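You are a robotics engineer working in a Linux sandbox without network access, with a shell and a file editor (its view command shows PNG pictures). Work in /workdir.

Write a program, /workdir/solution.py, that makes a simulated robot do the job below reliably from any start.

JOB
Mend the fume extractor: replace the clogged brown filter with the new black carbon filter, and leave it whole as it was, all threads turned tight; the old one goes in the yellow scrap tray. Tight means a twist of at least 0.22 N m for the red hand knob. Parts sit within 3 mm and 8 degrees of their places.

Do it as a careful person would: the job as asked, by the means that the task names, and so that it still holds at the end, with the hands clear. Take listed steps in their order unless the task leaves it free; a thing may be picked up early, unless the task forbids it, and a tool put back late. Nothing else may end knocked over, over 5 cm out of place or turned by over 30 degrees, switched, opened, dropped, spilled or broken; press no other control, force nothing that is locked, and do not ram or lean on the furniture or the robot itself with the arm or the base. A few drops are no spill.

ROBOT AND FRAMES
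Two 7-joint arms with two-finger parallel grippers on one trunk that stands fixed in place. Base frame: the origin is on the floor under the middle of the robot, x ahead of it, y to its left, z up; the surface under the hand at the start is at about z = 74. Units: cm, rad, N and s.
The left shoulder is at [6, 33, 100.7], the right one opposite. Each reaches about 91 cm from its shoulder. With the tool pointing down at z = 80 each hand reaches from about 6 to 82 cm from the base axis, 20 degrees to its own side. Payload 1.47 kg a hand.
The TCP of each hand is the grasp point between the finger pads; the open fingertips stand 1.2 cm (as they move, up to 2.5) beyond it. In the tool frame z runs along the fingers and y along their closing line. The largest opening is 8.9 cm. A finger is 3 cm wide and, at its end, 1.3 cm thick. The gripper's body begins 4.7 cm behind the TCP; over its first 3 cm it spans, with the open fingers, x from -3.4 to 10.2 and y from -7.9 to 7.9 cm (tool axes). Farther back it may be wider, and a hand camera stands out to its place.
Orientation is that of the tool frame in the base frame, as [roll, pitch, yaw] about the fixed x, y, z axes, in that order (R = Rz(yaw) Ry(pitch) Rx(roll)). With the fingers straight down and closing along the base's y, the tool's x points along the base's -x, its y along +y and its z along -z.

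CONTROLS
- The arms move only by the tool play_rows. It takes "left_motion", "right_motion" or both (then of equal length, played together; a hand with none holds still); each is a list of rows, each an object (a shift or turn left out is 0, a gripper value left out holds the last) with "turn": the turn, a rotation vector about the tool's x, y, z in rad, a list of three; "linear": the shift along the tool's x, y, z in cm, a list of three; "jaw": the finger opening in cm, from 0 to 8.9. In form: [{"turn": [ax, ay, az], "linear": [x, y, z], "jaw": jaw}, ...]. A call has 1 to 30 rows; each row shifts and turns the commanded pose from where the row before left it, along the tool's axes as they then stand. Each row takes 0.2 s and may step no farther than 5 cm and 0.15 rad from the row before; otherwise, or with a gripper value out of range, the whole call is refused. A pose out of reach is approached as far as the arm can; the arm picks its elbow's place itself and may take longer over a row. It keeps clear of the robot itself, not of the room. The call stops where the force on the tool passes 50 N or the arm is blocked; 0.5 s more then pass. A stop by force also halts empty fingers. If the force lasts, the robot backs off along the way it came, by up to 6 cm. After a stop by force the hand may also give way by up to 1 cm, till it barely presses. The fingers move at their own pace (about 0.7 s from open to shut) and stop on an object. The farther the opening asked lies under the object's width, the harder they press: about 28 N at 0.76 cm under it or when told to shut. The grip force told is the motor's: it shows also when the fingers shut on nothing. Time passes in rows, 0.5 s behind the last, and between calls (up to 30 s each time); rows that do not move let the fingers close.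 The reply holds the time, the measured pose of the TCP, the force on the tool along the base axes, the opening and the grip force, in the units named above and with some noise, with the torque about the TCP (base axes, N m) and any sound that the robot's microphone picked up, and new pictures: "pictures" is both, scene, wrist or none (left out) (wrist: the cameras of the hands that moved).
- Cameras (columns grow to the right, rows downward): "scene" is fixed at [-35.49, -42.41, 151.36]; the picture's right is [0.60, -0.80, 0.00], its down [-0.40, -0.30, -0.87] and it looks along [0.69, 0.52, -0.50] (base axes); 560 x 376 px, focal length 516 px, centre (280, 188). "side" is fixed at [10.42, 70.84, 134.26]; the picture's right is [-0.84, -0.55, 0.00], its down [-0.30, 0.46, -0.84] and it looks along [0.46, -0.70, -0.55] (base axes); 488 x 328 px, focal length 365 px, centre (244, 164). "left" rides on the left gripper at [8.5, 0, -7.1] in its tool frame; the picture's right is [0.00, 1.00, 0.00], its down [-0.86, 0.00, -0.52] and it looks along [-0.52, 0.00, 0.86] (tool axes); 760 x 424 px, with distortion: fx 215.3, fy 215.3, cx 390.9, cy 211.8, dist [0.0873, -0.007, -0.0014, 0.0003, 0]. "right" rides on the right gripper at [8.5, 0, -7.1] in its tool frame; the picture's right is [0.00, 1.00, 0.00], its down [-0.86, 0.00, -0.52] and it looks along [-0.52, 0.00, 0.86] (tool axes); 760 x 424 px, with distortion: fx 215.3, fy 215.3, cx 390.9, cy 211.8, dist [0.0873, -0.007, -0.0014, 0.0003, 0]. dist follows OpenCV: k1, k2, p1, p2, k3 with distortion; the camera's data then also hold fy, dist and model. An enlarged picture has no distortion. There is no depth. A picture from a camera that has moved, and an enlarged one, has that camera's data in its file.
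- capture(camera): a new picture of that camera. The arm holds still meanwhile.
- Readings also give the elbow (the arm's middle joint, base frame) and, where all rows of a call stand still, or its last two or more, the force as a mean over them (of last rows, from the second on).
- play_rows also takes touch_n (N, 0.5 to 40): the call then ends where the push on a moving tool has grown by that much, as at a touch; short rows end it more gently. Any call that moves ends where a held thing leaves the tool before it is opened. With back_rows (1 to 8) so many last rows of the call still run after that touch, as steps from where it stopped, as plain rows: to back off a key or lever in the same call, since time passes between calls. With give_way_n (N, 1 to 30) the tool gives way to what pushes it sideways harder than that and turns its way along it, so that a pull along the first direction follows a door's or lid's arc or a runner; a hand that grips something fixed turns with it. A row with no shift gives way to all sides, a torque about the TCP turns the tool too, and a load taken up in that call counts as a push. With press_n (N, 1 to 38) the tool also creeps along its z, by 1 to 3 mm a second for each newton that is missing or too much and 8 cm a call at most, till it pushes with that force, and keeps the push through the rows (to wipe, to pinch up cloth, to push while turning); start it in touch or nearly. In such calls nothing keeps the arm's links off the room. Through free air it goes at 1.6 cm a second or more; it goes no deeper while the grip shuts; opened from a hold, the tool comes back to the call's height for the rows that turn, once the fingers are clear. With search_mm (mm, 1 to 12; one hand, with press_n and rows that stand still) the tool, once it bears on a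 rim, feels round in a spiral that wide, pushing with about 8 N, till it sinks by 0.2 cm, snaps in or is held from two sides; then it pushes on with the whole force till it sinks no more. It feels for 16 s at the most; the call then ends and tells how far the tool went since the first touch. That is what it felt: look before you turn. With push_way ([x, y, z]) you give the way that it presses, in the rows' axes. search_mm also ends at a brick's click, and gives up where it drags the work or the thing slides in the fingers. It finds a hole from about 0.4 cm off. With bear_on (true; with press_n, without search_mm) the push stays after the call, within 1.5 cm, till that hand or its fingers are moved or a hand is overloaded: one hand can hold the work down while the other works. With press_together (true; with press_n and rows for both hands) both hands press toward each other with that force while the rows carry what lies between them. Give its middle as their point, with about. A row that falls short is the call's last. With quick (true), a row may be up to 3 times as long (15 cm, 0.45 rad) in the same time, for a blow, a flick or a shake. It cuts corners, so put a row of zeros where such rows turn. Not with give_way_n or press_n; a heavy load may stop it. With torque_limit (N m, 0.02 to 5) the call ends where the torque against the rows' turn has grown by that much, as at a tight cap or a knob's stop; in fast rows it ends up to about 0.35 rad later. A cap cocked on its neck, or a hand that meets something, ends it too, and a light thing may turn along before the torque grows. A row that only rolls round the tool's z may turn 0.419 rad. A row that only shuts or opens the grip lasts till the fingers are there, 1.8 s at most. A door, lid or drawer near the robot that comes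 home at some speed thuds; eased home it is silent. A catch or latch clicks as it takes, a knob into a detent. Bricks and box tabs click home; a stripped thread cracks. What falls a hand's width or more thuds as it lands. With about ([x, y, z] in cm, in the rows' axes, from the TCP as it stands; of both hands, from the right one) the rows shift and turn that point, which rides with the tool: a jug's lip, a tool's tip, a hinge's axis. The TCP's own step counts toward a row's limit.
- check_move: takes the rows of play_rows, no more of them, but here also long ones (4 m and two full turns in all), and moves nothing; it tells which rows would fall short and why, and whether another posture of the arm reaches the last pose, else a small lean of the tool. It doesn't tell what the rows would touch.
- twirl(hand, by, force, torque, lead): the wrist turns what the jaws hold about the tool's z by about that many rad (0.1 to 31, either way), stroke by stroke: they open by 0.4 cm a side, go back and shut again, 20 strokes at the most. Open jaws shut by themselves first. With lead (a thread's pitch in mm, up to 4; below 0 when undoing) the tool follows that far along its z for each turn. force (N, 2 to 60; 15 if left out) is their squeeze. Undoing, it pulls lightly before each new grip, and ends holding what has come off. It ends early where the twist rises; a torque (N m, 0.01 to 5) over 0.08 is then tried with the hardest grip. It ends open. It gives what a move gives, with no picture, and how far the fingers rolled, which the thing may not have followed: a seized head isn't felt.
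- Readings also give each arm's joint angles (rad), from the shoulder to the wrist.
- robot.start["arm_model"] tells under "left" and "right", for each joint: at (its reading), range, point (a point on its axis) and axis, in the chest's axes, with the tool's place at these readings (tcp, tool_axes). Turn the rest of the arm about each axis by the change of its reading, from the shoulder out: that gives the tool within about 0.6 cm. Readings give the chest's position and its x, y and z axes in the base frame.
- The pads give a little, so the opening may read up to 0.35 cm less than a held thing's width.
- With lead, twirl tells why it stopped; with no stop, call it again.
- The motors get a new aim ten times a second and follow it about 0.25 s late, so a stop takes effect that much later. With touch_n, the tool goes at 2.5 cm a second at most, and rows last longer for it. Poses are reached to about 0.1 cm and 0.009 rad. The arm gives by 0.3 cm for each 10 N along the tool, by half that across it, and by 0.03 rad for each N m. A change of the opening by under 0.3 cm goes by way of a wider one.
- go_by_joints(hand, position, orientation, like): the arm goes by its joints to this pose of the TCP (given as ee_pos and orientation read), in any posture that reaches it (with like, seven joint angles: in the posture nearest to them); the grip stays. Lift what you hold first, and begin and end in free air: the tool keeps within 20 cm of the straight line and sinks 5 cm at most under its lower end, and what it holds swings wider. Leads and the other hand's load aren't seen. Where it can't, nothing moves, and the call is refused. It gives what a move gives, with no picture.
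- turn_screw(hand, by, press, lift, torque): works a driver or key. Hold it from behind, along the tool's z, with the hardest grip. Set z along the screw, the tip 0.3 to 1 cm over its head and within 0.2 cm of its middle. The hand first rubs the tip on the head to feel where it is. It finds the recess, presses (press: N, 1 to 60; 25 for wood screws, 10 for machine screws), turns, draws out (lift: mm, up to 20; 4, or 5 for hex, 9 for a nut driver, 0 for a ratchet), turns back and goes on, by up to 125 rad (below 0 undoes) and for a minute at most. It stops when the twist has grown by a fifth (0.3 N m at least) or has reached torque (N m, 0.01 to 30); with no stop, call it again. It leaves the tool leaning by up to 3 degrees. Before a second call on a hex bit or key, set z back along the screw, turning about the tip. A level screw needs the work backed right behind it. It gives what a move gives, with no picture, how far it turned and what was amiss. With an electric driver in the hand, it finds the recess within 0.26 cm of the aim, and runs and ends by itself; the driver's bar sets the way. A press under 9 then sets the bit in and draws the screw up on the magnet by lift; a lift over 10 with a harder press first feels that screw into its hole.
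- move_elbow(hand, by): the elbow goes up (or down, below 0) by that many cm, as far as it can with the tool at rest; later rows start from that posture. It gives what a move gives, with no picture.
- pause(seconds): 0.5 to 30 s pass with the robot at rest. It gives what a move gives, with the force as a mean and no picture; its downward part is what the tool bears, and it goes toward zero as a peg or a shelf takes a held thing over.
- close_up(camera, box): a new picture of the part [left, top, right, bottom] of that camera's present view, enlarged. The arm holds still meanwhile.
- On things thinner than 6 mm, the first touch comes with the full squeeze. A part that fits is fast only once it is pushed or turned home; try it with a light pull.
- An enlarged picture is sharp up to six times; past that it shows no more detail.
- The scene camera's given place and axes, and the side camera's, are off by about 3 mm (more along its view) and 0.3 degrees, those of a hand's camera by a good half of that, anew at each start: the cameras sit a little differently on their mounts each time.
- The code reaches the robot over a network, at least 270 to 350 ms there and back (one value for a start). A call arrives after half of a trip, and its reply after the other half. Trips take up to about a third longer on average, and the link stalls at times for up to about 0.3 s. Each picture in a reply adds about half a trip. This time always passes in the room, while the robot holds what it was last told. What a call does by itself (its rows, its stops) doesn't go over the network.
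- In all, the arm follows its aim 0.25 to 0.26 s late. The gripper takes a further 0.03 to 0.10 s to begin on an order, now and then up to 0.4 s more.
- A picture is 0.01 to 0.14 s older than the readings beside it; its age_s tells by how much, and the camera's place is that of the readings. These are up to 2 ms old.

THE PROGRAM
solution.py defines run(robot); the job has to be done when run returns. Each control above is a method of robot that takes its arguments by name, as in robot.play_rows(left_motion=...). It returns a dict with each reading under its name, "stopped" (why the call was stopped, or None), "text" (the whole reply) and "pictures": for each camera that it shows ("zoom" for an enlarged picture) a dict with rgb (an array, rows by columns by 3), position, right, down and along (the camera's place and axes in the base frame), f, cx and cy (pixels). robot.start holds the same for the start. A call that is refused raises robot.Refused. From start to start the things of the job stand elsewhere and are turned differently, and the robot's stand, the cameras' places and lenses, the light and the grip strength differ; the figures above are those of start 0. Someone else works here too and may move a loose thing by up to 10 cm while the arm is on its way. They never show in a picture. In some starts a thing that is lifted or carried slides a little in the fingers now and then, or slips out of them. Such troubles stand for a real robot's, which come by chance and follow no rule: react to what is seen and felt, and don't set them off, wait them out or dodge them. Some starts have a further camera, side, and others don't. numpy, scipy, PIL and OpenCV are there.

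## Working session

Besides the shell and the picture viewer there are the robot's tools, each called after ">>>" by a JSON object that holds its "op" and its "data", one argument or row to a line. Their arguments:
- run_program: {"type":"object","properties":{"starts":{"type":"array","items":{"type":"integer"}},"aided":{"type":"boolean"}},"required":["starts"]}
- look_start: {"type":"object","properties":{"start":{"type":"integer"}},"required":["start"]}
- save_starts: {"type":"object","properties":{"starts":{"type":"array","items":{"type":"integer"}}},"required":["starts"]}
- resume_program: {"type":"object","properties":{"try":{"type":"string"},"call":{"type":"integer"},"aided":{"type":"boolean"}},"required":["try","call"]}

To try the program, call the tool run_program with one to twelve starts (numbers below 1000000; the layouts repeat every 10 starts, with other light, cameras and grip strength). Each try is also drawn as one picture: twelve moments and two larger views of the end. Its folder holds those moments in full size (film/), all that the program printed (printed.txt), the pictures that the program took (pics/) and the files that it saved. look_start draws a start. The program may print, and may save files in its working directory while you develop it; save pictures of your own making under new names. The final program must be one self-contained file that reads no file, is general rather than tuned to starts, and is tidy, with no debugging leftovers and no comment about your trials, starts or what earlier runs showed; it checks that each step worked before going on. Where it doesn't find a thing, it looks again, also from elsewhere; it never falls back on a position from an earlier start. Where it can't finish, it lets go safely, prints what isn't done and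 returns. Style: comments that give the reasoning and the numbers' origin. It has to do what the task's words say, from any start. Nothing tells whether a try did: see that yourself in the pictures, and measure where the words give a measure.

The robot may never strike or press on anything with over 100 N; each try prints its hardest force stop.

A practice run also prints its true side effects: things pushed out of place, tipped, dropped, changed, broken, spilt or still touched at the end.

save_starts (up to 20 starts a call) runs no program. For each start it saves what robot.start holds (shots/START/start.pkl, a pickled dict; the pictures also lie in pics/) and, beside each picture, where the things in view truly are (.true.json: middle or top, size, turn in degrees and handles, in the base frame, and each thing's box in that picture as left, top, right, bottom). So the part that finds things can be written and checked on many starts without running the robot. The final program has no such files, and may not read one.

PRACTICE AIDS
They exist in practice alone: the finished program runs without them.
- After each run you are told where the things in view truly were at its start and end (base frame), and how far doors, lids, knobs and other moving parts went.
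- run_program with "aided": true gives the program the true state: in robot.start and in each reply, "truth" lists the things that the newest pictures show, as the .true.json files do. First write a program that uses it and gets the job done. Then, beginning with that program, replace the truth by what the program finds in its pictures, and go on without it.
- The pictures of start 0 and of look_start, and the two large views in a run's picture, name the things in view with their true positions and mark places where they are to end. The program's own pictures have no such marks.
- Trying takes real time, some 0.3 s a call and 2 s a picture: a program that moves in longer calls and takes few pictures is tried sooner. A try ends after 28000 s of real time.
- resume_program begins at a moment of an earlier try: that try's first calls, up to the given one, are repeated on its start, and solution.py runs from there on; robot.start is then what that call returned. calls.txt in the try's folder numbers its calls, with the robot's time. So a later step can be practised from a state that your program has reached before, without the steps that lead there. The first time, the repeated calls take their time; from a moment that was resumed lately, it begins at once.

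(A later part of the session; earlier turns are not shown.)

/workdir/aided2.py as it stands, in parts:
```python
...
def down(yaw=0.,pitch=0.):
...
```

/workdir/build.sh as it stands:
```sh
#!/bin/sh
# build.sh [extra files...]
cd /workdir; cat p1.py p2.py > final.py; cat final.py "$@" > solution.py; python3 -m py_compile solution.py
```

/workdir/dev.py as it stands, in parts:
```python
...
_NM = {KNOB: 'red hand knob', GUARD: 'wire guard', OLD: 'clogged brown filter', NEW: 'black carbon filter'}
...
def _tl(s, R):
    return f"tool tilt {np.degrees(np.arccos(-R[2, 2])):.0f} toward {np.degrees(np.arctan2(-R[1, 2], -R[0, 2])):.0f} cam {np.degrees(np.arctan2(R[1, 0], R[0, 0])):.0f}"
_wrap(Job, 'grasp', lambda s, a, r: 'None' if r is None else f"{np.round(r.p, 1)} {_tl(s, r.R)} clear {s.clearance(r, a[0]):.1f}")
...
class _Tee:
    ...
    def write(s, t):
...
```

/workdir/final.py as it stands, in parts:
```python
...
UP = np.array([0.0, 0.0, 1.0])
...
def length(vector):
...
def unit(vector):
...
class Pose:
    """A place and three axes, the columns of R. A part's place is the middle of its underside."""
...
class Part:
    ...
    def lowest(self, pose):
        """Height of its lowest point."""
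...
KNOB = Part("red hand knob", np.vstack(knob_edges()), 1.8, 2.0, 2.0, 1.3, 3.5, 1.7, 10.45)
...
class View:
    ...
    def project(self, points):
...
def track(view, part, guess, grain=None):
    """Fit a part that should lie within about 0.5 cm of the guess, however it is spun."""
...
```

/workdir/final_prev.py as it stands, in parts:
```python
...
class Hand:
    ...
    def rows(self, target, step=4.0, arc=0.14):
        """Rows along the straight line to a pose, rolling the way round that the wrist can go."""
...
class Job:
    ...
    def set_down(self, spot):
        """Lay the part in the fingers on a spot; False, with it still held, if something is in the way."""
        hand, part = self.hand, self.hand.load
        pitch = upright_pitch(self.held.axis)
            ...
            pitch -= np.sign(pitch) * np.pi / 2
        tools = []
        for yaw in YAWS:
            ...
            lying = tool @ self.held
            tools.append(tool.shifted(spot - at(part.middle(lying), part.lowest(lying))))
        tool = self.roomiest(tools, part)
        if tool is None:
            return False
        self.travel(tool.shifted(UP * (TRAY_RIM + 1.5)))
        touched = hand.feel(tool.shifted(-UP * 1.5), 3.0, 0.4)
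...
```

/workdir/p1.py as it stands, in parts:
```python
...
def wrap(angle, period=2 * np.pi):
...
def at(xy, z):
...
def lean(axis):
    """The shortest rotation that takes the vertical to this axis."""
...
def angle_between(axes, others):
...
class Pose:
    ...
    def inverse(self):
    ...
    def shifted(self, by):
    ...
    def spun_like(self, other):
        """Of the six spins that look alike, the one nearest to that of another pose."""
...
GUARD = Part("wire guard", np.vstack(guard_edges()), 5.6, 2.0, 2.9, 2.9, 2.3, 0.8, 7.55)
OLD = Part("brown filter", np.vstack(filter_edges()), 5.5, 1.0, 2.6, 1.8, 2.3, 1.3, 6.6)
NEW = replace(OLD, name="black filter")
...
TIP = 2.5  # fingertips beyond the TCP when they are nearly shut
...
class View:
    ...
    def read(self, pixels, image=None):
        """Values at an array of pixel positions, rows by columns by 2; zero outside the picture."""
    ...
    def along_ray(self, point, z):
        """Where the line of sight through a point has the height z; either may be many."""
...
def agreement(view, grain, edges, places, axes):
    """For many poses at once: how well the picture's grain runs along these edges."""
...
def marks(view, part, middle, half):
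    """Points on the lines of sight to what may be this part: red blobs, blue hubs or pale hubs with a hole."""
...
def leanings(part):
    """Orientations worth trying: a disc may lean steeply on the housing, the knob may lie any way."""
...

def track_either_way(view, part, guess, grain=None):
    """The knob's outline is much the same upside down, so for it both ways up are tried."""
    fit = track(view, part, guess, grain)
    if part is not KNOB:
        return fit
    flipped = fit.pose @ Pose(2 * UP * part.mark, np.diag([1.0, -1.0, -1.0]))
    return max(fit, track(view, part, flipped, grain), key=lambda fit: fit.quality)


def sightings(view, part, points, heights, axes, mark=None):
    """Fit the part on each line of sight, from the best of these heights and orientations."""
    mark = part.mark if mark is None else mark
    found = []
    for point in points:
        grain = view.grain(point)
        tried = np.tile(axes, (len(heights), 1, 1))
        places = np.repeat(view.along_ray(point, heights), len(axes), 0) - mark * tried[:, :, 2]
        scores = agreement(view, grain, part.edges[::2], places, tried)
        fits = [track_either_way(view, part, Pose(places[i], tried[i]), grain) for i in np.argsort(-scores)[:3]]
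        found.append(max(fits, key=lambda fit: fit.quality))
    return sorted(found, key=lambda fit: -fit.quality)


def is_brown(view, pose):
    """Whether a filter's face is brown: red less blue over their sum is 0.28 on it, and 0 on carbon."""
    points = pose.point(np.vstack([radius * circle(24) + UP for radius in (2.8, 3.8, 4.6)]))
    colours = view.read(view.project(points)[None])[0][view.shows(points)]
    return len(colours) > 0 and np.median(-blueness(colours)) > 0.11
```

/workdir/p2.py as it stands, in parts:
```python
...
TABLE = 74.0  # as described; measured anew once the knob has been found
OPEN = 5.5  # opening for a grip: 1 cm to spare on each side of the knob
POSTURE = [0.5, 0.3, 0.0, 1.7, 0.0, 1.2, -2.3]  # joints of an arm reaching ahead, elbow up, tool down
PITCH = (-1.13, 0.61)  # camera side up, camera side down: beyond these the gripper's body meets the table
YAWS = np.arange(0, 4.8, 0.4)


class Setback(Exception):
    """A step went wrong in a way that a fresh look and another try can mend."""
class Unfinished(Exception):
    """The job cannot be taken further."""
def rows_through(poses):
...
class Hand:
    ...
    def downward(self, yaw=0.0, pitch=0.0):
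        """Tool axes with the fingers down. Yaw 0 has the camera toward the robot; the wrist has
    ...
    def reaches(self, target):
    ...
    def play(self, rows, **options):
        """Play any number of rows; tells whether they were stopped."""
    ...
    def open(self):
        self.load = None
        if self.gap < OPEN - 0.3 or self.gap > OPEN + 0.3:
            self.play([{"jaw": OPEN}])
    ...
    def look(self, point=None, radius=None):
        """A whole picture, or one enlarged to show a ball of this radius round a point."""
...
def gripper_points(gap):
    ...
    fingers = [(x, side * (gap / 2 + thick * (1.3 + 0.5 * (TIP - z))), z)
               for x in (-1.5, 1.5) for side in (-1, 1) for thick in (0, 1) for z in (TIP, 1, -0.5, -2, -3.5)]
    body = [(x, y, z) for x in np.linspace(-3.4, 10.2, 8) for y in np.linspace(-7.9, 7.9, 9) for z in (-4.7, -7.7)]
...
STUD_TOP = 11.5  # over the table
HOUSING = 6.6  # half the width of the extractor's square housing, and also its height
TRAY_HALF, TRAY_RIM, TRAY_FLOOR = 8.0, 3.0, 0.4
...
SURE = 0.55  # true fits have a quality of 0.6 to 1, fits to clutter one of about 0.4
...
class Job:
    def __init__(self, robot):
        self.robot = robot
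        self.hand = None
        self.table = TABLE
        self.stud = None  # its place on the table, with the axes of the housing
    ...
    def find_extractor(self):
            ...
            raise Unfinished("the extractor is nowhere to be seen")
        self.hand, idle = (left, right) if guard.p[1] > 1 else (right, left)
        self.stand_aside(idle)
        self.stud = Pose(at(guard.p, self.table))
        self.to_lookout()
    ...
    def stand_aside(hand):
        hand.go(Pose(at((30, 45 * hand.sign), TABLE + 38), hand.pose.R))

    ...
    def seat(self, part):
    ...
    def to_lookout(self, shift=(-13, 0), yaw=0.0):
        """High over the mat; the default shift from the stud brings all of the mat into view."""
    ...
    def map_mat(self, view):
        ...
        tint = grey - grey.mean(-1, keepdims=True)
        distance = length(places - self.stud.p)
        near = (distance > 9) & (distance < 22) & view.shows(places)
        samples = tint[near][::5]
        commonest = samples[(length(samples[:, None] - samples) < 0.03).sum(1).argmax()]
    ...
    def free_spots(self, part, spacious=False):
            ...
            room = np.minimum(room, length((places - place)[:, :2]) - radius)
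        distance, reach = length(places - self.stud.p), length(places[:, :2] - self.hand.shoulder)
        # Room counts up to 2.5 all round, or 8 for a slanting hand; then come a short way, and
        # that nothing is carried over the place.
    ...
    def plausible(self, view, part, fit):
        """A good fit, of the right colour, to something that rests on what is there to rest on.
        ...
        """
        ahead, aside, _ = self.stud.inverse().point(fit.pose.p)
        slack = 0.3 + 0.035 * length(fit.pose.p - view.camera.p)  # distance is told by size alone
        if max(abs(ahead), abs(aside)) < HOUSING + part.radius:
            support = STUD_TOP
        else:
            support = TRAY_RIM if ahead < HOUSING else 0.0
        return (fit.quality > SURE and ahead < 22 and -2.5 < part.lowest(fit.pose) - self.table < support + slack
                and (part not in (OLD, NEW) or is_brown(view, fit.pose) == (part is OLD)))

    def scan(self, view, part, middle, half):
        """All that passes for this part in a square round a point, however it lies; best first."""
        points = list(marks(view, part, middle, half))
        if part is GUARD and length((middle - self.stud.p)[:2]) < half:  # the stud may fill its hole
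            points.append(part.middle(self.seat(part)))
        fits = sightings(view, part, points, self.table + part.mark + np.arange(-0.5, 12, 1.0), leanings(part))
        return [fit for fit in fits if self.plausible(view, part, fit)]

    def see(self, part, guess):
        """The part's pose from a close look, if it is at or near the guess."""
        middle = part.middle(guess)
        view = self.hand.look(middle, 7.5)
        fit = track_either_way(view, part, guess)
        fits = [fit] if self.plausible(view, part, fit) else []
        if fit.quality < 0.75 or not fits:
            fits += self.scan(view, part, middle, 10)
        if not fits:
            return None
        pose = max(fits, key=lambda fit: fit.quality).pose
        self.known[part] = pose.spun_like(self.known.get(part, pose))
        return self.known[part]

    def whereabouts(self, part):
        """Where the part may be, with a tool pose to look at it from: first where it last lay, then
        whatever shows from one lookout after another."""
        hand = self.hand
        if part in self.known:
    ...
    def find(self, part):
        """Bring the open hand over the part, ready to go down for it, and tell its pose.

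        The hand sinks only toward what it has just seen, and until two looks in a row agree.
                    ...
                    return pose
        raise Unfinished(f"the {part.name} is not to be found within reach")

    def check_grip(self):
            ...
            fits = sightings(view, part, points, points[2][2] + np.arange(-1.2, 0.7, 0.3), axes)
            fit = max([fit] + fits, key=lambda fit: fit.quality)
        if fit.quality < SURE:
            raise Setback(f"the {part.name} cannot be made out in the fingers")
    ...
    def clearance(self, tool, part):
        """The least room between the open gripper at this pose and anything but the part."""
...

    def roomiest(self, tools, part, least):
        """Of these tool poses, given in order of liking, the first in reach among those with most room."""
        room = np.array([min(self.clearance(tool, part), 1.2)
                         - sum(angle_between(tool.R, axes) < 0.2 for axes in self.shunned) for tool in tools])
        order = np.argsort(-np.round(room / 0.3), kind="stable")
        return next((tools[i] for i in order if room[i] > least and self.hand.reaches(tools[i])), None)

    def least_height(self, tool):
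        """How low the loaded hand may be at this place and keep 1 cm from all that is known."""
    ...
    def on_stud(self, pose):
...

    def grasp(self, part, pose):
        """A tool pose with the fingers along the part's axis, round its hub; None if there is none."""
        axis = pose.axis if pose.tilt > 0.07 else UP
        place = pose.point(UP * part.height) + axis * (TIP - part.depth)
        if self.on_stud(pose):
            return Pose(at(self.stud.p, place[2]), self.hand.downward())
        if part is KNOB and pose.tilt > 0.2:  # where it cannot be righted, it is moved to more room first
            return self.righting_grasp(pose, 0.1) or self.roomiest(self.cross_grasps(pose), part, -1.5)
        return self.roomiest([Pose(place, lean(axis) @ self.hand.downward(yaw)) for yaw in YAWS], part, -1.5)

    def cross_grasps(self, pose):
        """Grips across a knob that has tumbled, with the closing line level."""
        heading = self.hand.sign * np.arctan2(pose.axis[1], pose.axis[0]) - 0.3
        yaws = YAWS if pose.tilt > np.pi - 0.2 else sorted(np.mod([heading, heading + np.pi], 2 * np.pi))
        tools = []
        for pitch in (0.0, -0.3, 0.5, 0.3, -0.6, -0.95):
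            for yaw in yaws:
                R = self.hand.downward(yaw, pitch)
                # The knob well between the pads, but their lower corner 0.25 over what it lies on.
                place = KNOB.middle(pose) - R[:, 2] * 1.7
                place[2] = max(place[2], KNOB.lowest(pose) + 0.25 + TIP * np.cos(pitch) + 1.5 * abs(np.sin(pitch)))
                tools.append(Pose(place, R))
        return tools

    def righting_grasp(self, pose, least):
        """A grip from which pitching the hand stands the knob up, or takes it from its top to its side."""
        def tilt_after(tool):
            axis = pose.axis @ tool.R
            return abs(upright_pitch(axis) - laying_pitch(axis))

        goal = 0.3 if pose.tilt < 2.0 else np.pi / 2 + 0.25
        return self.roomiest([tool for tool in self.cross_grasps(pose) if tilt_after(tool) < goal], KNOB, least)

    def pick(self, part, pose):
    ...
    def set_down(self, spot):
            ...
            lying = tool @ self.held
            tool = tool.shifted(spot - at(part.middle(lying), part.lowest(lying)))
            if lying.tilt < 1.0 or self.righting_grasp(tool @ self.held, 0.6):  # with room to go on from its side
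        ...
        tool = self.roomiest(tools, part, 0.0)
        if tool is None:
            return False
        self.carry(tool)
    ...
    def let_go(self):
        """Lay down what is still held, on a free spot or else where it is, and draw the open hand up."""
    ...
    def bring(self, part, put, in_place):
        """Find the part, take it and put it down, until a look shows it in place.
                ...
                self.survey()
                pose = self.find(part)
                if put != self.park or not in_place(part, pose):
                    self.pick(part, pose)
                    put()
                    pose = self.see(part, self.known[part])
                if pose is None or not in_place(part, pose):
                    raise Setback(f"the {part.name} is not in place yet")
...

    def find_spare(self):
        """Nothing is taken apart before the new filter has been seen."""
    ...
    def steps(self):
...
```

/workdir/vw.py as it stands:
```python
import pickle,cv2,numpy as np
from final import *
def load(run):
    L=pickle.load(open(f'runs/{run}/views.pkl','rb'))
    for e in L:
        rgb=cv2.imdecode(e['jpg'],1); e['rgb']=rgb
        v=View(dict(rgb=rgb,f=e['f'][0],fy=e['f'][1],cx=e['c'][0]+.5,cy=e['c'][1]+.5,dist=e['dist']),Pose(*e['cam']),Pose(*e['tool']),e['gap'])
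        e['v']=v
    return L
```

```bash
cd /workdir && for s in 30 31 37 36; do echo == $s; n=$(grep -n ^DROP runs/013_start$s/trace.txt | tail -1 | cut -d: -f1); tail -n +$n runs/013_start$s/trace.txt | grep -v -E "survey|let_go|scan black" | cut -c1-175 | sed 's/red hand knob/K/; s/ hand): the force.*//' | head -24; done
```

```text
== 30
DROP 6 n360 at [-9.  6.  1.] tilt 0
360  844.9 bring K
364  849.7 scan K 
364  849.7 see K None
   366  855.0 go_by [47.63, 10.98, 104.04] F [0.3, -0.3, 0.1] gap 5.48 j [0.4, -0.0, 0.1, 1.9, -0.0, 1.3, -2.4] 
367  855.0 scan K 0.97 [51.66 17.53 74.55] tilt 9.0 spin 4  TRUE [51.3, 17.3, 75.0] 0 -178.0
369  861.2 see K [51.36 17.3  75.09] tilt 0.6 spin -176  TRUE [51.3, 17.3, 75.0] 0 -178.0
369  861.2 grasp None
371  865.2 scan K 
372  865.2 scan K 
373  865.2 scan K 
375  878.7 scan K 1.00 [51.42 17.25 74.96] tilt 6.3 spin 2  TRUE [51.3, 17.3, 75.0] 0 -178.0
377  886.4 see K [51.36 17.16 74.91] tilt 8.9 spin -180  TRUE [51.3, 17.3, 75.0] 0 -178.0
378  886.4 grasp [51.3 17.4 76.7] tool tilt 9 toward 95 cam -163 clear -1.2
   380  894.8 play_ [51.19, 18.14, 82.24] F [-0.4, -1.0, 0.1] gap 5.48 j [0.3, 0.2, -0.0, 2.3, 0.3, 0.6, -2.8] stopped in row 24 (left
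Trying again: the hand did not get where it was sent.
386  903.6 see K [51.35 17.34 75.07] tilt 1.4 spin 177  TRUE [51.3, 17.3, 75.0] 0 -178.0
386  903.6 grasp None
388  906.3 scan K 0.93 [51.68 17.56 74.62] tilt 11.9 spin 6  TRUE [51.3, 17.3, 75.0] 0 -178.0
390  913.4 see K [51.35 17.3  75.08] tilt 0.7 spin -176  TRUE [51.3, 17.3, 75.0] 0 -178.0
390  913.4 grasp None
392  917.5 scan K 0.63 [82.49 31.82 75.01] tilt 108.3 spin 94  TRUE [51.3, 17.3, 75.0] 0 -178.0
394  926.3 scan K 
394  926.3 see K None
== 31
DROP 3 n452 at [-9.  1.  1.] tilt 0
452 1054.2 bring K
456 1059.4 scan K 0.97 [46.26 -2.5  74.81] tilt 1.2 spin -4  TRUE [46.3, -2.5, 75.0] 0 123.0
456 1059.4 see K [46.26 -2.5  74.81] tilt 1.2 spin -64  TRUE [46.3, -2.5, 75.0] 0 123.0
457 1059.4 grasp [46.2 -2.5 76.6] tool tilt 0 toward -180 cam 163 clear -0.3
   459 1068.3 play_ [46.37, -2.4, 82.8] F [0.1, -1.1, 0.4] gap 5.51 j [0.6, 0.3, 0.1, 2.1, -0.0, 0.8, -2.2] stopped in row 23 (right
Trying again: the hand did not get where it was sent.
465 1077.0 see K [46.22 -2.5  74.83] tilt 1.7 spin -51  TRUE [46.3, -2.5, 75.0] 0 123.0
466 1077.0 grasp [46.2 -2.5 76.6] tool tilt 0 toward -180 cam 163 clear -0.3
   467 1083.7 play_ [46.24, -2.61, 82.8] F [-0.5, 0.3, 0.2] gap 5.51 j [0.5, 0.3, 0.1, 2.1, -0.0, 0.8, -2.2] stopped in row 22 (right
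Trying again: the hand did not get where it was sent.
473 1091.7 see K [46.21 -2.5  74.85] tilt 1.5 spin -52  TRUE [46.3, -2.5, 75.0] 0 123.0
473 1091.7 grasp None
475 1094.3 scan K 0.87 [46.58 -2.48 74.01] tilt 7.5 spin 6  TRUE [46.3, -2.5, 75.0] 0 123.0
477 1101.0 see K [46.18 -2.44 74.91] tilt 0.4 spin -59  TRUE [46.3, -2.5, 75.0] 0 123.0
477 1101.0 grasp None
479 1105.4 scan K 0.72 [46.33 -2.42 75.86] tilt 67.6 spin 172  TRUE [46.3, -2.5, 75.0] 0 123.0
481 1111.4 scan K 
481 1111.4 see K [45.21 -2.4  74.77] tilt 112.8 spin -105  TRUE [46.3, -2.5, 75.0] 0 123.0
482 1111.4 grasp [45.5 -2.4 76.4] tool tilt 0 toward -180 cam -180 clear 0.6
485 1122.4 scan K 1.00 [46.22 -2.47 74.89] tilt 0.2 spin 2  TRUE [46.3, -2.5, 75.0] 0 123.0
485 1122.4 see K [46.22 -2.47 74.89] tilt 0.2 spin -58  TRUE [46.3, -2.5, 75.0] 0 123.0
485 1122.4 grasp None
488 1128.8 scan K 0.84 [46.3  -2.99 73.86] tilt 7.3 spin 12  TRUE [46.3, -2.5, 75.0] 0 123.0
== 37
DROP 1 n131 at [-3. 10.  1.] tilt 180
131  407.1 bring K
135  412.6 scan K 
135  412.6 see K None
137  415.8 scan K 0.84 [58.27  6.04 73.92] tilt 179.6 spin -102  TRUE [57.7, 5.8, 75.0] 180 -153.0
139  422.6 see K [57.75  5.81 74.96] tilt 178.7 spin -105  TRUE [57.7, 5.8, 75.0] 180 -153.0
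140  422.6 grasp [57.8  5.8 76.7] tool tilt 0 toward -180 cam 94 clear 0.1
143  432.9 see K [57.75  5.78 74.97] tilt 178.9 spin -31  TRUE [57.7, 5.8, 75.0] 180 -153.0
143  432.9 pick K
      check right hand would fall short: row 4, 5, 6 (row 4: the arm is stretched; short by 0.8 cm and
145  432.9 grasp [57.7  5.8 76.7] tool tilt 0 toward -180 cam 94 clear 0.1
   147  438.1 play_ [57.74, 5.79, 79.2] F [-0.3, -1.7, 1.2] gap 5.47 j [0.6, 0.8, 0.0, 1.4, -0.0, 1.0, -1.0] stopped in row 3 (right
Trying again: the fingers did not get down to the K.
153  448.6 see K [57.74  5.78 74.98] tilt 179.4 spin -167  TRUE [57.7, 5.8, 75.0] 180 -153.0
154  448.6 grasp [57.7  6.3 77. ] tool tilt 17 toward 91 cam -89 clear -0.0
158  464.2 see K [57.72  5.89 74.31] tilt 8.1 spin 21  TRUE [57.7, 5.8, 75.0] 180 -153.0
      check right hand would fall short: row 1, 2, 3, 4, 5, 6, 7 (row 1: joint 4 at its end (1 is at t
      check right hand would fall short: row 1, 2, 3, 4, 5, 6 (row 1: joint 4 at its end (1 is at the 
      check right hand would fall short: row 1, 2, 3, 4, 5 (row 1: joint 4 at its end (1 is at the sho
161  464.2 grasp None
165  476.4 scan K 0.85 [58.39  6.1  73.68] tilt 178.1 spin 113  TRUE [57.7, 5.8, 75.0] 180 -153.0
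167  483.3 see K [57.73  5.83 74.94] tilt 179.0 spin -113  TRUE [57.7, 5.8, 75.0] 180 -153.0
168  483.3 grasp [57.7  6.3 77. ] tool tilt 17 toward 91 cam -89 clear -0.0
172  498.8 see K [57.75  5.93 74.31] tilt 9.0 spin 22  TRUE [57.7, 5.8, 75.0] 180 -153.0
== 36
DROP 5 n474 at [-10.   5.   2.] tilt 90
474 1034.8 bring K
478 1040.5 scan K 
478 1040.5 see K None
480 1043.6 scan K 0.73 [45.28 11.48 75.1 ] tilt 90.4 spin -13  TRUE [45.1, 11.4, 75.8] 90 90.0
482 1050.5 see K [45.1  11.36 75.73] tilt 89.8 spin -68  TRUE [45.1, 11.4, 75.8] 90 90.0
483 1050.5 grasp [45.4 11.4 77.4] tool tilt 0 toward -180 cam -180 clear 0.2
486 1059.5 see K [45.12 11.35 75.67] tilt 90.1 spin -74  TRUE [45.1, 11.4, 75.8] 90 90.0
486 1059.5 pick K
487 1059.5 grasp [45.4 11.4 77.4] tool tilt 0 toward -180 cam -180 clear 0.2
   489 1064.5 play_ [45.48, 11.27, 79.18] F [-0.1, -0.1, -0.1] gap 5.5 j [0.1, 0.3, 0.4, 2.3, -0.2, 0.6, -2.5] stopped in row 3 (left
Trying again: the fingers did not get down to the K.
495 1074.0 see K [45.11 11.33 75.71] tilt 90.0 spin -71  TRUE [45.1, 11.4, 75.8] 90 90.0
496 1074.0 grasp [44.9 11.3 77.3] tool tilt 17 toward -179 cam 1 clear 0.0
499 1086.2 scan K 
499 1086.2 see K [45.09 11.34 75.73] tilt 90.2 spin -72  TRUE [45.1, 11.4, 75.8] 90 90.0
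499 1086.2 pick K
500 1086.2 grasp [44.9 11.3 77.4] tool tilt 17 toward -179 cam 1 clear 0.0
   502 1091.9 play_ [44.37, 11.36, 79.42] F [0.4, 0.8, -0.6] gap 5.5 j [-0.3, 0.2, 0.8, 2.5, -0.9, 0.3, 1.3] stopped in row 3 (left
Trying again: the fingers did not get down to the K.
508 1104.2 see K [45.11 11.34 75.7 ] tilt 89.9 spin -71  TRUE [45.1, 11.4, 75.8] 90 90.0
509 1104.2 grasp [44.9 11.3 77.3] tool tilt 17 toward -180 cam -180 clear 0.0
512 1113.1 see K [45.13 11.36 75.74] tilt 90.0 spin -75  TRUE [45.1, 11.4, 75.8] 90 90.0
512 1113.1 pick K
```

```bash
cd /workdir && cat > t9.py <<'E'
import vw,glob,numpy as np
from final import *
np.set_printoptions(precision=2,suppress=True)
for run in sorted(glob.glob('runs/013_*')):
    L=vw.load(run.split('/')[1]); k=0
    for e in L:
        t=e['T'].get('red hand knob')
        if e['by'] not in('see','check_grip','pick') or not t or t['tilt'] not in (0,180) or t['centre'][2]>84: continue
        v=e['v']; c=np.array(t['centre'])
        px=v.project(c)
        if np.abs(px-np.array(v.rgb.shape[1::-1])/2).max()>120: continue
        k+=1
        if k%4: continue
        up=t['tilt']==0
        pose=Pose(c-UP,np.eye(3)) if up else Pose(c+UP,np.diag([1.,-1,-1]))
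        a=track(v,KNOB,pose); b=track(v,KNOB,a.pose@Pose(2*UP*KNOB.mark,np.diag([1.,-1,-1])))
        ray=unit(v.camera.p-c)
        print(run[-2:],e['n'],e['by'][:3],'U' if up else 'D',f"d{length(v.camera.p-c):.0f} ob{np.degrees(np.arccos(ray[2])):.0f} true {a.quality:.2f} {KNOB.lowest(a.pose)-c[2]+1:+.2f} false {b.quality:.2f} {KNOB.lowest(b.pose)-c[2]+1:+.2f}",'<<<' if b.quality>a.quality-0.03 else '')
E
python3 t9.py | awk '{printf "%s | ", $0; if (NR%2==0) print ""}'
```

```text
30 72 pic U d12 ob44 true 0.93 -0.02 false 0.68 +0.63  | 30 105 see U d16 ob33 true 0.99 +0.05 false 0.65 +0.63  | 
30 135 see U d26 ob19 true 0.91 -0.07 false 0.62 +0.83  | 30 168 see U d26 ob19 true 0.94 +0.09 false 0.61 +0.67  | 
30 198 see D d15 ob44 true 0.97 -0.03 false 0.81 -0.62  | 30 248 see U d16 ob30 true 0.97 +0.01 false 0.61 +0.52  | 
30 280 see U d26 ob18 true 0.96 -0.07 false 0.65 +0.74  | 30 294 pic U d12 ob44 true 0.91 -0.02 false 0.66 +0.64  | 
30 326 pic U d12 ob45 true 0.88 -0.00 false 0.63 +0.59  | 30 348 pic U d12 ob44 true 0.96 +0.02 false 0.67 +0.62  | 
30 390 see U d27 ob22 true 0.99 +0.07 false 0.68 +0.65  | 31 69 pic U d12 ob43 true 1.00 -0.17 false 0.70 +0.46  | 
31 114 see D d17 ob20 true 0.89 -0.03 false 0.75 -0.60  | 31 133 che D d12 ob59 true 0.80 -0.09 false 0.63 -0.68  | 
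31 193 pic U d12 ob44 true 0.94 -0.16 false 0.67 +0.44  | 31 214 pic U d12 ob44 true 0.96 -0.15 false 0.67 +0.45  | 
31 248 che D d13 ob10 true 0.80 -0.17 false 0.76 -0.84  | 31 308 pic U d12 ob44 true 0.99 -0.13 false 0.70 +0.45  | 
31 329 pic U d12 ob44 true 0.97 -0.13 false 0.68 +0.46  | 31 361 che D d13 ob9 true 0.86 -0.09 false 0.80 -0.78  | 
31 418 pic U d12 ob43 true 1.00 -0.14 false 0.72 +0.48  | 31 439 pic U d12 ob43 true 1.00 -0.16 false 0.70 +0.46  | 
31 477 see U d27 ob19 true 0.88 -0.35 false 0.65 +0.61  | 31 494 see U d29 ob30 true 0.97 -0.29 false 0.65 +0.27  | 
36 71 pic U d12 ob45 true 1.00 -0.11 false 0.73 +0.49  | 36 104 che D d13 ob9 true 0.87 -0.07 false 0.87 -0.69 <<< | 
36 190 pic U d12 ob45 true 0.99 -0.11 false 0.72 +0.50  | 36 230 see U d15 ob31 true 0.97 -0.11 false 0.66 +0.48  | 
36 261 see U d26 ob18 true 0.97 -0.09 false 0.65 +0.44  | 36 277 pic U d12 ob44 true 1.00 -0.09 false 0.72 +0.51  | 
36 314 che D d12 ob60 true 0.66 -0.11 false 0.33 -0.76  | 36 365 pic U d12 ob44 true 1.00 -0.13 false 0.72 +0.46  | 
36 397 che D d13 ob9 true 0.84 -0.10 false 0.80 -0.74  | 36 462 pic U d12 ob44 true 0.99 -0.14 false 0.70 +0.50  | 
37 71 pic U d12 ob44 true 0.96 -0.01 false 0.68 +0.59  | 37 113 see U d16 ob32 true 0.79 -0.13 false 0.66 +0.56  | 
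37 153 see D d26 ob18 true 0.94 -0.05 false 0.83 -0.47  | 37 182 see D d26 ob19 true 0.97 -0.07 false 0.81 -0.62  | 
37 224 see D d26 ob19 true 0.93 -0.09 false 0.80 -0.55  | 37 263 see D d26 ob19 true 0.98 +0.01 false 0.86 -0.54  | 
37 305 see D d26 ob19 true 0.95 -0.02 false 0.87 -0.53  | 
```

```bash
cd /workdir && cat > ed.py <<'E'
class Ed:
    def __init__(s,f): s.f=f; s.s=open(f).read()
    def __call__(s,a,b):
        assert s.s.count(a)==1,(s.s.count(a),a)
        s.s=s.s.replace(a,b); open(s.f,'w').write(s.s)
    def between(s,a,b,new):
        assert s.s.count(a)==1,(s.s.count(a),a)
        i=s.s.index(a); j=s.s.index(b,i); s.s=s.s[:i]+new+s.s[j:]; open(s.f,'w').write(s.s)
E
python3 - <<'E'
from ed import Ed
r=Ed('p1.py')
r.between('def track_either_way','def is_brown','''def track_either_way(view, part, guess, grain=None):
    """One fit, or two for the knob, whose outline is much the same upside down."""
    fit = track(view, part, guess, grain)
    if part is not KNOB:
        return [fit]
    flipped = fit.pose @ Pose(2 * UP * part.mark, np.diag([1.0, -1.0, -1.0]))
    return [fit, track(view, part, flipped, grain)]


def best_first(fits):
    return sorted(fits, key=lambda fit: -fit.quality)


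def sightings(view, part, points, heights, axes, mark=None):
    """Fit the part on each line of sight, from the three best of these heights and orientations."""
    mark = part.mark if mark is None else mark
    fits = []
    for point in points:
        grain = view.grain(point)
        tried = np.tile(axes, (len(heights), 1, 1))
        places = np.repeat(view.along_ray(point, heights), len(axes), 0) - mark * tried[:, :, 2]
        for i in np.argsort(-agreement(view, grain, part.edges[::2], places, tried))[:3]:
            fits += track_either_way(view, part, Pose(places[i], tried[i]), grain)
    return best_first(fits)


''')
r=Ed('p2.py')
r("OPEN = 5.5  # opening for a grip: 1 cm to spare on each side of the knob","OPEN = 4.8  # opening for a grip: 0.6 to spare on each side of the knob")
r("YAWS = np.arange(0, 4.8, 0.4)\n","YAWS = sorted(np.arange(-2, 20) * np.pi / 12 - 0.3, key=abs)  # all that the wrist can do, the easiest first\n")
r("if self.gap < OPEN - 0.3 or self.gap > OPEN + 0.3:","if abs(self.gap - OPEN) > 0.2:")
r('''               for x in (-1.5, 1.5) for side in (-1, 1) for thick in (0, 1) for z in (TIP, 1, -0.5, -2, -3.5)]''',
'''               for x in (-1.5, 0, 1.5) for side in (-1, 1) for thick in np.linspace(0, 1, 5)
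               for z in (TIP, 1, -0.5, -2, -3.5)]''')
r.between('''        ahead, aside, _ = self.stud.inverse()''','''    def whereabouts''','''        ahead, aside, _ = self.stud.inverse().point(fit.pose.p)
        # Distance is told by size alone: to 0.5 cm from 15 cm away, to 2 cm from 35.
        slack = 0.15 + (length(fit.pose.p - view.camera.p) / 26) ** 2
        if max(abs(ahead), abs(aside)) < HOUSING + part.radius:
            support = STUD_TOP
        else:
            support = TRAY_RIM if ahead < HOUSING else 0.0
        return (fit.quality > SURE and ahead < 22 and -slack < part.lowest(fit.pose) - self.table < support + slack
                and (part not in (OLD, NEW) or is_brown(view, fit.pose) == (part is OLD)))

    def scan(self, view, part, middle, half):
        """All that passes for this part in a square round a point, however it lies; best first."""
        points = list(marks(view, part, middle, half))
        if part is GUARD and length((middle - self.stud.p)[:2]) < half:  # the stud may fill its hole
            points.append(part.middle(self.seat(part)))
        kept = []
        for fit in sightings(view, part, points, self.table + part.mark + np.arange(-0.5, 12, 1.0), leanings(part)):
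            if self.plausible(view, part, fit) and all(length(fit.pose.p - other.pose.p) > 5 for other in kept):
                kept.append(fit)
        return kept

    def see(self, part, guess):
        """The part's pose from a close look, if it is at or near the guess."""
        middle = part.middle(guess)
        view = self.hand.look(middle, 7.5)
        fits = [fit for fit in track_either_way(view, part, guess) if self.plausible(view, part, fit)]
        if not any(fit.quality > 0.75 for fit in fits):
            fits += self.scan(view, part, middle, 10)
        if not fits:
            return None
        pose = best_first(fits)[0].pose
        self.known[part] = pose.spun_like(self.known.get(part, pose))
        return self.known[part]

''')
r("            fit = max([fit] + fits, key=lambda fit: fit.quality)\n","            fit = best_first([fit] + [fit for fit in fits if fit.pose.axis @ expected.axis > 0.5])[0]\n")
r.between('''    def roomiest(self''','''    def least_height''','''    def roomiest(self, tools, part, least):
        """Those of these tool poses that have room and are in reach: the roomiest first, else in their order."""
        room = np.array([min(self.clearance(tool, part), 1.2)
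                         - sum(angle_between(tool.R, axes) < 0.2 for axes in self.shunned) for tool in tools])
        order = np.argsort(-np.round(room / 0.3), kind="stable")
        return (tools[i] for i in order if room[i] > least and self.hand.reaches(tools[i]))

''')
r.between('''    def grasp(self''','''    def righting_grasp''','''    def grasp(self, part, pose):
        """A tool pose with the fingers round the part's hub or across the knob; None if there is none."""
        axis = pose.axis if pose.tilt > 0.07 else UP
        place = pose.point(UP * part.height) + axis * (TIP - part.depth)
        if self.on_stud(pose):
            return Pose(at(self.stud.p, place[2]), self.hand.downward())
        if part is KNOB:
            tools = self.cross_grasps(pose)
        else:
            tools = [Pose(place, lean(axis) @ self.hand.downward(yaw)) for yaw in YAWS]
        # A tumbled knob that cannot be righted where it lies is moved to more room first. The
        # gripper's outline is some 0.5 cm too generous, so that much overlap is worth a try by touch.
        righting = self.righting_grasp(pose, 0.1) if part is KNOB and pose.tilt > 0.2 else None
        return righting or next(self.roomiest(tools, part, -0.5), None)

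    def cross_grasps(self, pose):
        """Grips across the knob with the closing line level, the steepest first."""
        heading = self.hand.sign * np.arctan2(pose.axis[1], pose.axis[0]) - 0.3
        yaws = YAWS if np.sin(pose.tilt) < 0.2 else sorted(wrap(np.array([heading, heading + np.pi])), key=abs)
        tools = []
        for pitch in (0.0, -0.3, 0.3, 0.5, -0.6, -0.95):
            for yaw in yaws:
                R = self.hand.downward(yaw, pitch)
                # The knob well between the pads, but their lower corner 0.3 over what it lies on.
                place = KNOB.middle(pose) - R[:, 2] * 1.6
                place[2] = max(place[2], KNOB.lowest(pose) + 0.3 + TIP * np.cos(pitch) + 1.5 * abs(np.sin(pitch)))
                tools.append(Pose(place, R))
        return tools

''')
r('''        return self.roomiest([tool for tool in self.cross_grasps(pose) if tilt_after(tool) < goal], KNOB, least)
''','''        tools = [tool for tool in self.cross_grasps(pose) if tilt_after(tool) < goal]
        return next(self.roomiest(tools, KNOB, least), None)
''')
r.between('''            tool = tool.shifted(spot - at(''','''        if tool is None:
            return False''','''            tools.append(tool.shifted(spot - at(part.middle(lying), part.lowest(lying))))
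        # A knob that can only be laid on its side must be left room to be righted from there.
        tool = next((tool for tool in self.roomiest(tools, part, 0.0)
                     if lying.tilt < 1.0 or self.righting_grasp(tool @ self.held, 0.6)), None)
''')
r=Ed('dev.py')
r("np.arccos(-R[2, 2])","np.arccos(min(1, -R[2, 2]))")
E
./build.sh dev.py; s=37; n=$(grep -n ^DROP runs/013_start$s/trace.txt | tail -1 | cut -d: -f1); tail -n +$n runs/013_start$s/trace.txt | grep -v -E "survey|let_go|scan black" | cut -c1-200 | sed 's/red hand knob/K/; s/ hand): the force.*//' | sed -n 25,45p
```

```text
173  498.8 grasp [57.7  5.6 76.1] tool tilt 9 toward -94 cam 117 clear -0.6
   176  514.6 play_ [57.76, 5.12, 83.26] F [-0.3, 0.1, 0.8] gap 5.47 j [0.3, 0.7, 0.4, 1.5, -0.2, 0.9, -1.4] stopped in row 23 (right
Trying again: the hand did not get where it was sent.
182  523.8 see K [57.76  5.78 74.96] tilt 179.0 spin 137  TRUE [57.7, 5.8, 75.0] 180 -153.0
      check right hand would fall short: row 4, 5, 6, 7, 8 (row 4: the arm is stretched; short by 0.6 
184  523.8 grasp [57.7  6.6 77.1] tool tilt 29 toward 94 cam 94 clear -0.0
Trying again: the hand did not get where it was sent.
192  539.4 see K [57.76  5.77 74.96] tilt 178.9 spin 167  TRUE [57.7, 5.8, 75.0] 180 -153.0
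      check right hand would fall short: row 4, 5, 6, 7, 8 (row 4: the arm is stretched; short by 0.5 
194  539.4 grasp [57.8  6.3 77. ] tool tilt 17 toward 91 cam -89 clear -0.1
198  555.0 see K [57.77  5.6  75.44] tilt 179.0 spin -62  TRUE [57.7, 5.8, 75.0] 180 -153.0
198  555.0 pick K
      check right hand would fall short: row 1, 2 (row 1: the arm is stretched; short by 1.3 cm and 0.
      check right hand would fall short: row 1 (row 1: the arm is stretched; short by 2.2 cm and 0.175
      check right hand would fall short: row 1, 2 (row 1: the arm is stretched; short by 1.3 cm and 0.
202  555.0 grasp [57.8  6.1 77.5] tool tilt 17 toward 91 cam -89 clear 0.0
   205  562.8 play_ [57.79, 6.72, 79.48] F [0.1, -0.6, 3.5] gap 5.5 j [0.9, 1.1, -0.4, 0.9, 0.2, 1.4, 2.2] stopped in row 4 (right
Trying again: the fingers did not get down to the K.
213  579.6 see K [57.77  5.76 74.95] tilt 178.6 spin 124  TRUE [57.7, 5.8, 75.0] 180 -153.0
      check right hand would fall short: row 4, 5, 6, 7, 8 (row 4: the arm is stretched; short by 0.5 
      check right hand would fall short: row 4, 5, 6, 7, 8 (row 4: the arm is stretched; short by 0.5 
```

```bash
cd /workdir && python3 - <<'E'
from ed import Ed
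r=Ed('p2.py')
r('''        self.hand = None
        self.table''','''        self.hand = None  # the one in use: the worker, but for fetching what it cannot reach
        self.worker = self.helper = None
        self.table''')
r('''        self.hand, idle = (left, right) if guard.p[1] > 1 else (right, left)
        self.stand_aside(idle)
''','''        self.worker, self.helper = (left, right) if guard.p[1] > 1 else (right, left)
        self.stand_aside(self.helper)
        self.hand = self.worker
''')
r('''        hand.go(Pose(at((30, 45 * hand.sign), TABLE + 38), hand.pose.R))''','''        hand.go(Pose(at((30, 45 * hand.sign), TABLE + 38), hand.downward()))''')
r('''        distance, reach = length(places - self.stud.p), length(places[:, :2] - self.hand.shoulder)
''','''        distance = length(places - self.stud.p)
        reach = np.maximum(*(length(places[:, :2] - hand.shoulder) for hand in (self.hand, self.worker)))
''')
r('''        """Bring the open hand over the part, ready to go down for it, and tell its pose.
''','''        """Bring the open hand over the part, ready to go down for it; tells its pose, or None.
''')
r('''        raise Unfinished(f"the {part.name} is not to be found within reach")
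''','''        return None
''')
r('''                pose = self.find(part)
                if put != self.park or not in_place(part, pose):
''','''                pose = self.find(part)
                if pose is None:
                    self.fetch(part)
                    continue
                if put != self.park or self.hand is self.helper or not in_place(part, pose):
''')
r('''    def find_spare(self):''','''    def fetch(self, part):
        """Have the other hand bring a part that the worker cannot find or get at."""
        if self.hand is self.helper:
            raise Unfinished(f"the {part.name} is not to be found within reach of either hand")
        self.change_hands(self.helper)
        self.bring(part, self.park, self.is_parked)
        self.change_hands(self.worker)

    def change_hands(self, hand):
        self.to_lookout()
        self.stand_aside(self.hand)
        self.hand = hand
        self.shunned.clear()

    def find_spare(self):''')
E
cat > ex4.py <<'E'


def _experiment(P):
    seed = int(abs(P.start['left_ee_pos'][0] * 1000 + P.start['right_ee_pos'][1] * 100)) + _SEED; rng = np.random.default_rng(seed)
    job = Job(P); st = dict(d=None); res = []
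    follow = Hand.follow
    def follow2(hand, poses):
        part = hand.load
        if part is not None and st['d'] is not None:
            d = np.array([length(((p @ job.held).p - job.stud.p)[:2]) for p in poses]) - st['d']
            k = np.nonzero(d[:-1] * d[1:] < 0)[0]
            if len(k):
                i = int(k[0]); rows = rows_through(poses)[:i + 2] + [{}]; rows[max(i - 1, 0)]['jaw'] = part.width + 0.8
                line = f"{part.name[:5]} {'out' if d[-1] > d[0] else 'in'} d {st['d']:.1f} h {(poses[i] @ job.held).p[2] - job.table:.1f} dir {np.degrees(np.arctan2(*(poses[i].p - job.stud.p)[1::-1])):.0f}"
                st['d'] = None; hand.load = None
                hand.play(rows); hand.play([{}] * 10); job.let_go(); job.to_lookout(); hand.look()
                t = P.T[_NM[part]]; st['c0'] = P.clock
                line += f" n{P.n} -> {np.round(np.array(t['centre']) - job.stud.p, 0)} tilt {t['tilt']}"
                print('DROP', line); res.append(line)
                raise Setback('staged')
        follow(hand, poses)
    Hand.follow = follow2
    def go(part, put, ok):
        st['d'] = rng.uniform(1, 13); n = len(res)
        job.bring(part, put, ok)
        if len(res) > n: res[-1] += f" ok {P.clock - st['c0']:.0f}s"
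    try:
        for name, step in job.steps()[:3]: step()
        for k in range(_NG):
            go(GUARD, job.park, job.is_parked); go(GUARD, job.fit, job.is_seated)
        go(GUARD, job.park, job.is_parked)
        go(OLD, job.scrap, job.is_scrapped)
        for k in range(_NF):
            go(NEW, job.fit, job.is_seated); go(NEW, job.park, job.is_parked)
    finally:
        open('res.txt', 'w').write('\n'.join(res) + '\n')
_SEED, _NG, _NF = 0, 3, 1
E
./build.sh dev.py ex4.py
```

```text
(no output)
```

>>> {"op": "run_program", "data": {
  "starts": [30,31,37,36,38],
  "aided": true
}}

```text
start 30: the program ran to its end; ended at 645 s after 201 calls; force stops 0; side effects: none; picture: runs/014_start30/film.png
truly, at the start (base frame, cm): black carbon filter middle [47.7, -1.9, 75.3], turned 130.0 degrees; wire guard middle [60.5, 11.0, 83.0], turned -90.0 degrees; red hand knob middle [60.5, 11.0, 85.5], turned -90.0 degrees; clogged brown filter middle [60.5, 11.0, 81.9], turned -90.0 degrees; fume scrap top [46.5, 27.5, 74.4], turned -90.0 degrees; yellow scrap tray middle [46.5, 27.5, 75.5], turned -90.0 degrees; brown probe block middle [39.7, -20.5, 75.2], turned -84.0 degrees; brown probe block middle [39.7, -25.3, 75.2], turned -90.0 degrees; brown probe block middle [39.7, -30.1, 75.2], turned -83.0 degrees; clear press plate middle [48.5, -30.0, 75.6], turned -90.0 degrees; white end stop middle [58.0, -23.0, 75.6], turned -90.0 degrees; brown probe block middle [39.7, -34.9, 75.2], turned -96.0 degrees
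truly, at the end (base frame, cm): black carbon filter middle [47.7, -1.9, 75.3], turned 130.0 degrees; wire guard middle [38.2, 12.9, 75.5], turned -107.0 degrees; red hand knob middle [60.5, -2.5, 75.0], turned 135.0 degrees; clogged brown filter middle [60.4, 11.0, 81.9], turned -90.0 degrees; fume scrap top [46.5, 27.5, 74.4], turned -90.0 degrees; yellow scrap tray middle [46.5, 27.5, 75.5], turned -90.0 degrees; brown probe block middle [39.7, -20.5, 75.2], turned -84.0 degrees; leaflet middle [82.0, 10.9, 87.3], turned -102.0 degrees; white end stop middle [58.0, -23.0, 75.6], turned -90.0 degrees; brown probe block middle [39.7, -25.3, 75.2], turned -90.0 degrees; white end stop middle [66.2, -24.0, 75.6], turned 90.0 degrees; clear press plate middle [48.5, -30.0, 75.6], turned -90.0 degrees
EXC Unfinished('the wire guard is not to be found within reach of either hand')

start 31: the program ran to its end; ended at 522 s after 139 calls; force stops 0; side effects: none; picture: runs/014_start31/film.png
truly, at the start (base frame, cm): black carbon filter middle [42.2, -21.0, 75.3], turned 21.0 degrees; wire guard middle [55.5, -4.0, 83.0], turned -90.0 degrees; red hand knob middle [55.5, -4.0, 85.5], turned -90.0 degrees; clogged brown filter middle [55.5, -4.0, 81.9], turned -90.0 degrees; fume scrap top [41.5, 12.5, 74.4], turned -90.0 degrees; yellow scrap tray middle [41.5, 12.5, 75.5], turned -90.0 degrees; brown probe block middle [34.7, -35.5, 75.2], turned -84.0 degrees; brown probe block middle [34.7, -40.3, 75.2], turned -90.0 degrees
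truly, at the end (base frame, cm): black carbon filter middle [42.2, -21.0, 75.3], turned 21.0 degrees; wire guard middle [33.6, -6.1, 75.5], turned -41.0 degrees; red hand knob middle [56.4, 9.6, 75.0], turned -134.0 degrees; clogged brown filter middle [55.5, -4.0, 81.9], turned -90.0 degrees; fume scrap top [41.5, 12.5, 74.4], turned -90.0 degrees; yellow scrap tray middle [41.5, 12.5, 75.5], turned -90.0 degrees; leaflet middle [79.0, -10.9, 87.3], turned -96.0 degrees; brown probe block middle [34.7, -45.1, 75.2], turned -83.0 degrees; brown probe block middle [34.7, -40.3, 75.2], turned -90.0 degrees; brown probe block middle [34.7, -49.9, 75.2], turned -96.0 degrees; brown probe block middle [34.7, -35.5, 75.2], turned -84.0 degrees; brown probe block middle [34.7, -54.7, 75.2], turned -88.0 degrees; clear press plate middle [43.5, -45.0, 75.6], turned -90.0 degrees; brown probe block middle [34.7, -59.5, 75.2], turned -92.0 degrees; white end stop middle [53.0, -38.0, 75.6], turned -90.0 degrees; sample strip middle [43.5, -66.5, 75.5], turned -90.0 degrees
EXC Unfinished('the wire guard is not to be found within reach of either hand')

start 37: the program ran to its end; ended at 626 s after 186 calls; force stops 0; side effects: none; picture: runs/014_start37/film.png
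truly, at the start (base frame, cm): black carbon filter middle [45.7, -9.6, 75.3], turned 133.0 degrees; wire guard middle [60.5, -4.0, 83.0], turned -90.0 degrees; red hand knob middle [60.5, -4.0, 85.5], turned -90.0 degrees; clogged brown filter middle [60.5, -4.0, 81.9], turned -90.0 degrees; fume scrap top [46.5, 12.5, 74.4], turned -90.0 degrees; brown probe block middle [39.7, -35.5, 75.2], turned -84.0 degrees; brown probe block middle [39.7, -40.3, 75.2], turned -90.0 degrees; yellow scrap tray middle [46.5, 12.5, 75.5], turned -90.0 degrees; white end stop middle [58.0, -38.0, 75.6], turned -90.0 degrees; clear press plate middle [48.5, -45.0, 75.6], turned -90.0 degrees; brown probe block middle [39.7, -45.1, 75.2], turned -83.0 degrees; brown probe block middle [39.7, -49.9, 75.2], turned -96.0 degrees; white end stop middle [66.2, -39.0, 75.6], turned 90.0 degrees; brown probe block middle [39.7, -54.7, 75.2], turned -89.0 degrees
truly, at the end (base frame, cm): black carbon filter middle [45.7, -9.6, 75.3], turned 133.0 degrees; wire guard middle [60.0, -25.8, 75.5], turned 43.0 degrees; red hand knob middle [43.1, 0.0, 75.0], turned -149.0 degrees; clogged brown filter middle [60.5, -4.0, 81.9], turned -90.0 degrees; fume scrap top [46.5, 12.5, 74.4], turned -90.0 degrees; yellow scrap tray middle [46.5, 12.5, 75.5], turned -90.0 degrees; leaflet middle [87.3, -5.1, 87.3], turned -78.0 degrees; brown probe block middle [39.7, -45.1, 75.2], turned -83.0 degrees; brown probe block middle [39.7, -40.3, 75.2], turned -90.0 degrees; brown probe block middle [39.7, -49.9, 75.2], turned -96.0 degrees; brown probe block middle [39.7, -35.5, 75.2], turned -84.0 degrees; brown probe block middle [39.7, -54.7, 75.2], turned -89.0 degrees; clear press plate middle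 [48.5, -45.0, 75.6], turned -90.0 degrees; brown probe block middle [39.7, -59.5, 75.2], turned -92.0 degrees
EXC Unfinished('the wire guard is not to be found within reach of either hand')

start 36: the program ran to its end; ended at 1298 s after 524 calls; force stops 0; side effects: none; picture: runs/014_start36/film.png
truly, at the start (base frame, cm): black carbon filter middle [42.8, -2.3, 75.3], turned 72.0 degrees; wire guard middle [55.5, 6.0, 83.0], turned -90.0 degrees; red hand knob middle [55.5, 6.0, 85.5], turned -90.0 degrees; clogged brown filter middle [55.5, 6.0, 81.9], turned -90.0 degrees; fume scrap top [41.5, 22.5, 74.4], turned -90.0 degrees; yellow scrap tray middle [41.5, 22.5, 75.5], turned -90.0 degrees; brown probe block middle [34.7, -25.5, 75.2], turned -84.0 degrees; brown probe block middle [34.7, -30.3, 75.2], turned -90.0 degrees; white end stop middle [53.0, -28.0, 75.6], turned -90.0 degrees; clear press plate middle [43.5, -35.0, 75.6], turned -90.0 degrees; brown probe block middle [34.7, -35.1, 75.2], turned -83.0 degrees
truly, at the end (base frame, cm): black carbon filter middle [42.8, -2.3, 75.3], turned 72.0 degrees; wire guard middle [60.9, 26.7, 75.5], turned 68.0 degrees; red hand knob middle [41.4, 8.0, 75.0], turned 88.0 degrees; clogged brown filter middle [55.4, 6.0, 81.9], turned -90.0 degrees; fume scrap top [41.5, 22.5, 74.4], turned -90.0 degrees; yellow scrap tray middle [41.5, 22.5, 75.5], turned -90.0 degrees; leaflet middle [78.2, 5.1, 87.3], turned -89.0 degrees
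EXC Unfinished('the wire guard is not to be found within reach of either hand')

start 38: the program ran to its end; ended at 668 s after 205 calls; force stops 0; side effects: none; picture: runs/014_start38/film.png
truly, at the start (base frame, cm): black carbon filter middle [43.0, -20.6, 75.3], turned 82.0 degrees; wire guard middle [60.5, -9.0, 83.0], turned -90.0 degrees; red hand knob middle [60.5, -9.0, 85.5], turned -90.0 degrees; clogged brown filter middle [60.5, -9.0, 81.9], turned -90.0 degrees; fume scrap top [46.5, 7.5, 74.4], turned -90.0 degrees; brown probe block middle [39.7, -40.5, 75.2], turned -84.0 degrees; brown probe block middle [39.7, -45.3, 75.2], turned -90.0 degrees; brown probe block middle [39.7, -50.1, 75.2], turned -83.0 degrees; white end stop middle [58.0, -43.0, 75.6], turned -90.0 degrees; yellow scrap tray middle [46.5, 7.5, 75.5], turned -90.0 degrees; clear press plate middle [48.5, -50.0, 75.6], turned -90.0 degrees; brown probe block middle [39.7, -54.9, 75.2], turned -96.0 degrees
truly, at the end (base frame, cm): black carbon filter middle [43.1, -20.7, 75.3], turned 83.0 degrees; wire guard middle [39.5, -7.8, 75.5], turned -111.0 degrees; red hand knob middle [57.2, -22.7, 75.0], turned 45.0 degrees; clogged brown filter middle [60.5, -9.0, 81.9], turned -90.0 degrees; fume scrap top [46.5, 7.5, 74.4], turned -90.0 degrees; yellow scrap tray middle [46.5, 7.5, 75.5], turned -90.0 degrees; leaflet middle [79.8, -17.8, 87.3], turned -89.0 degrees; brown probe block middle [39.7, -45.3, 75.2], turned -90.0 degrees; brown probe block middle [39.7, -40.5, 75.2], turned -84.0 degrees; brown probe block middle [39.7, -50.1, 75.2], turned -83.0 degrees; brown probe block middle [39.7, -54.9, 75.2], turned -96.0 degrees; brown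 probe block middle [39.7, -59.7, 75.2], turned -89.0 degrees; clear press plate middle [48.5, -50.0, 75.6], turned -90.0 degrees; brown probe block middle [39.7, -64.5, 75.2], turned -92.0 degrees
EXC Unfinished('the wire guard is not to be found within reach of either hand')
```

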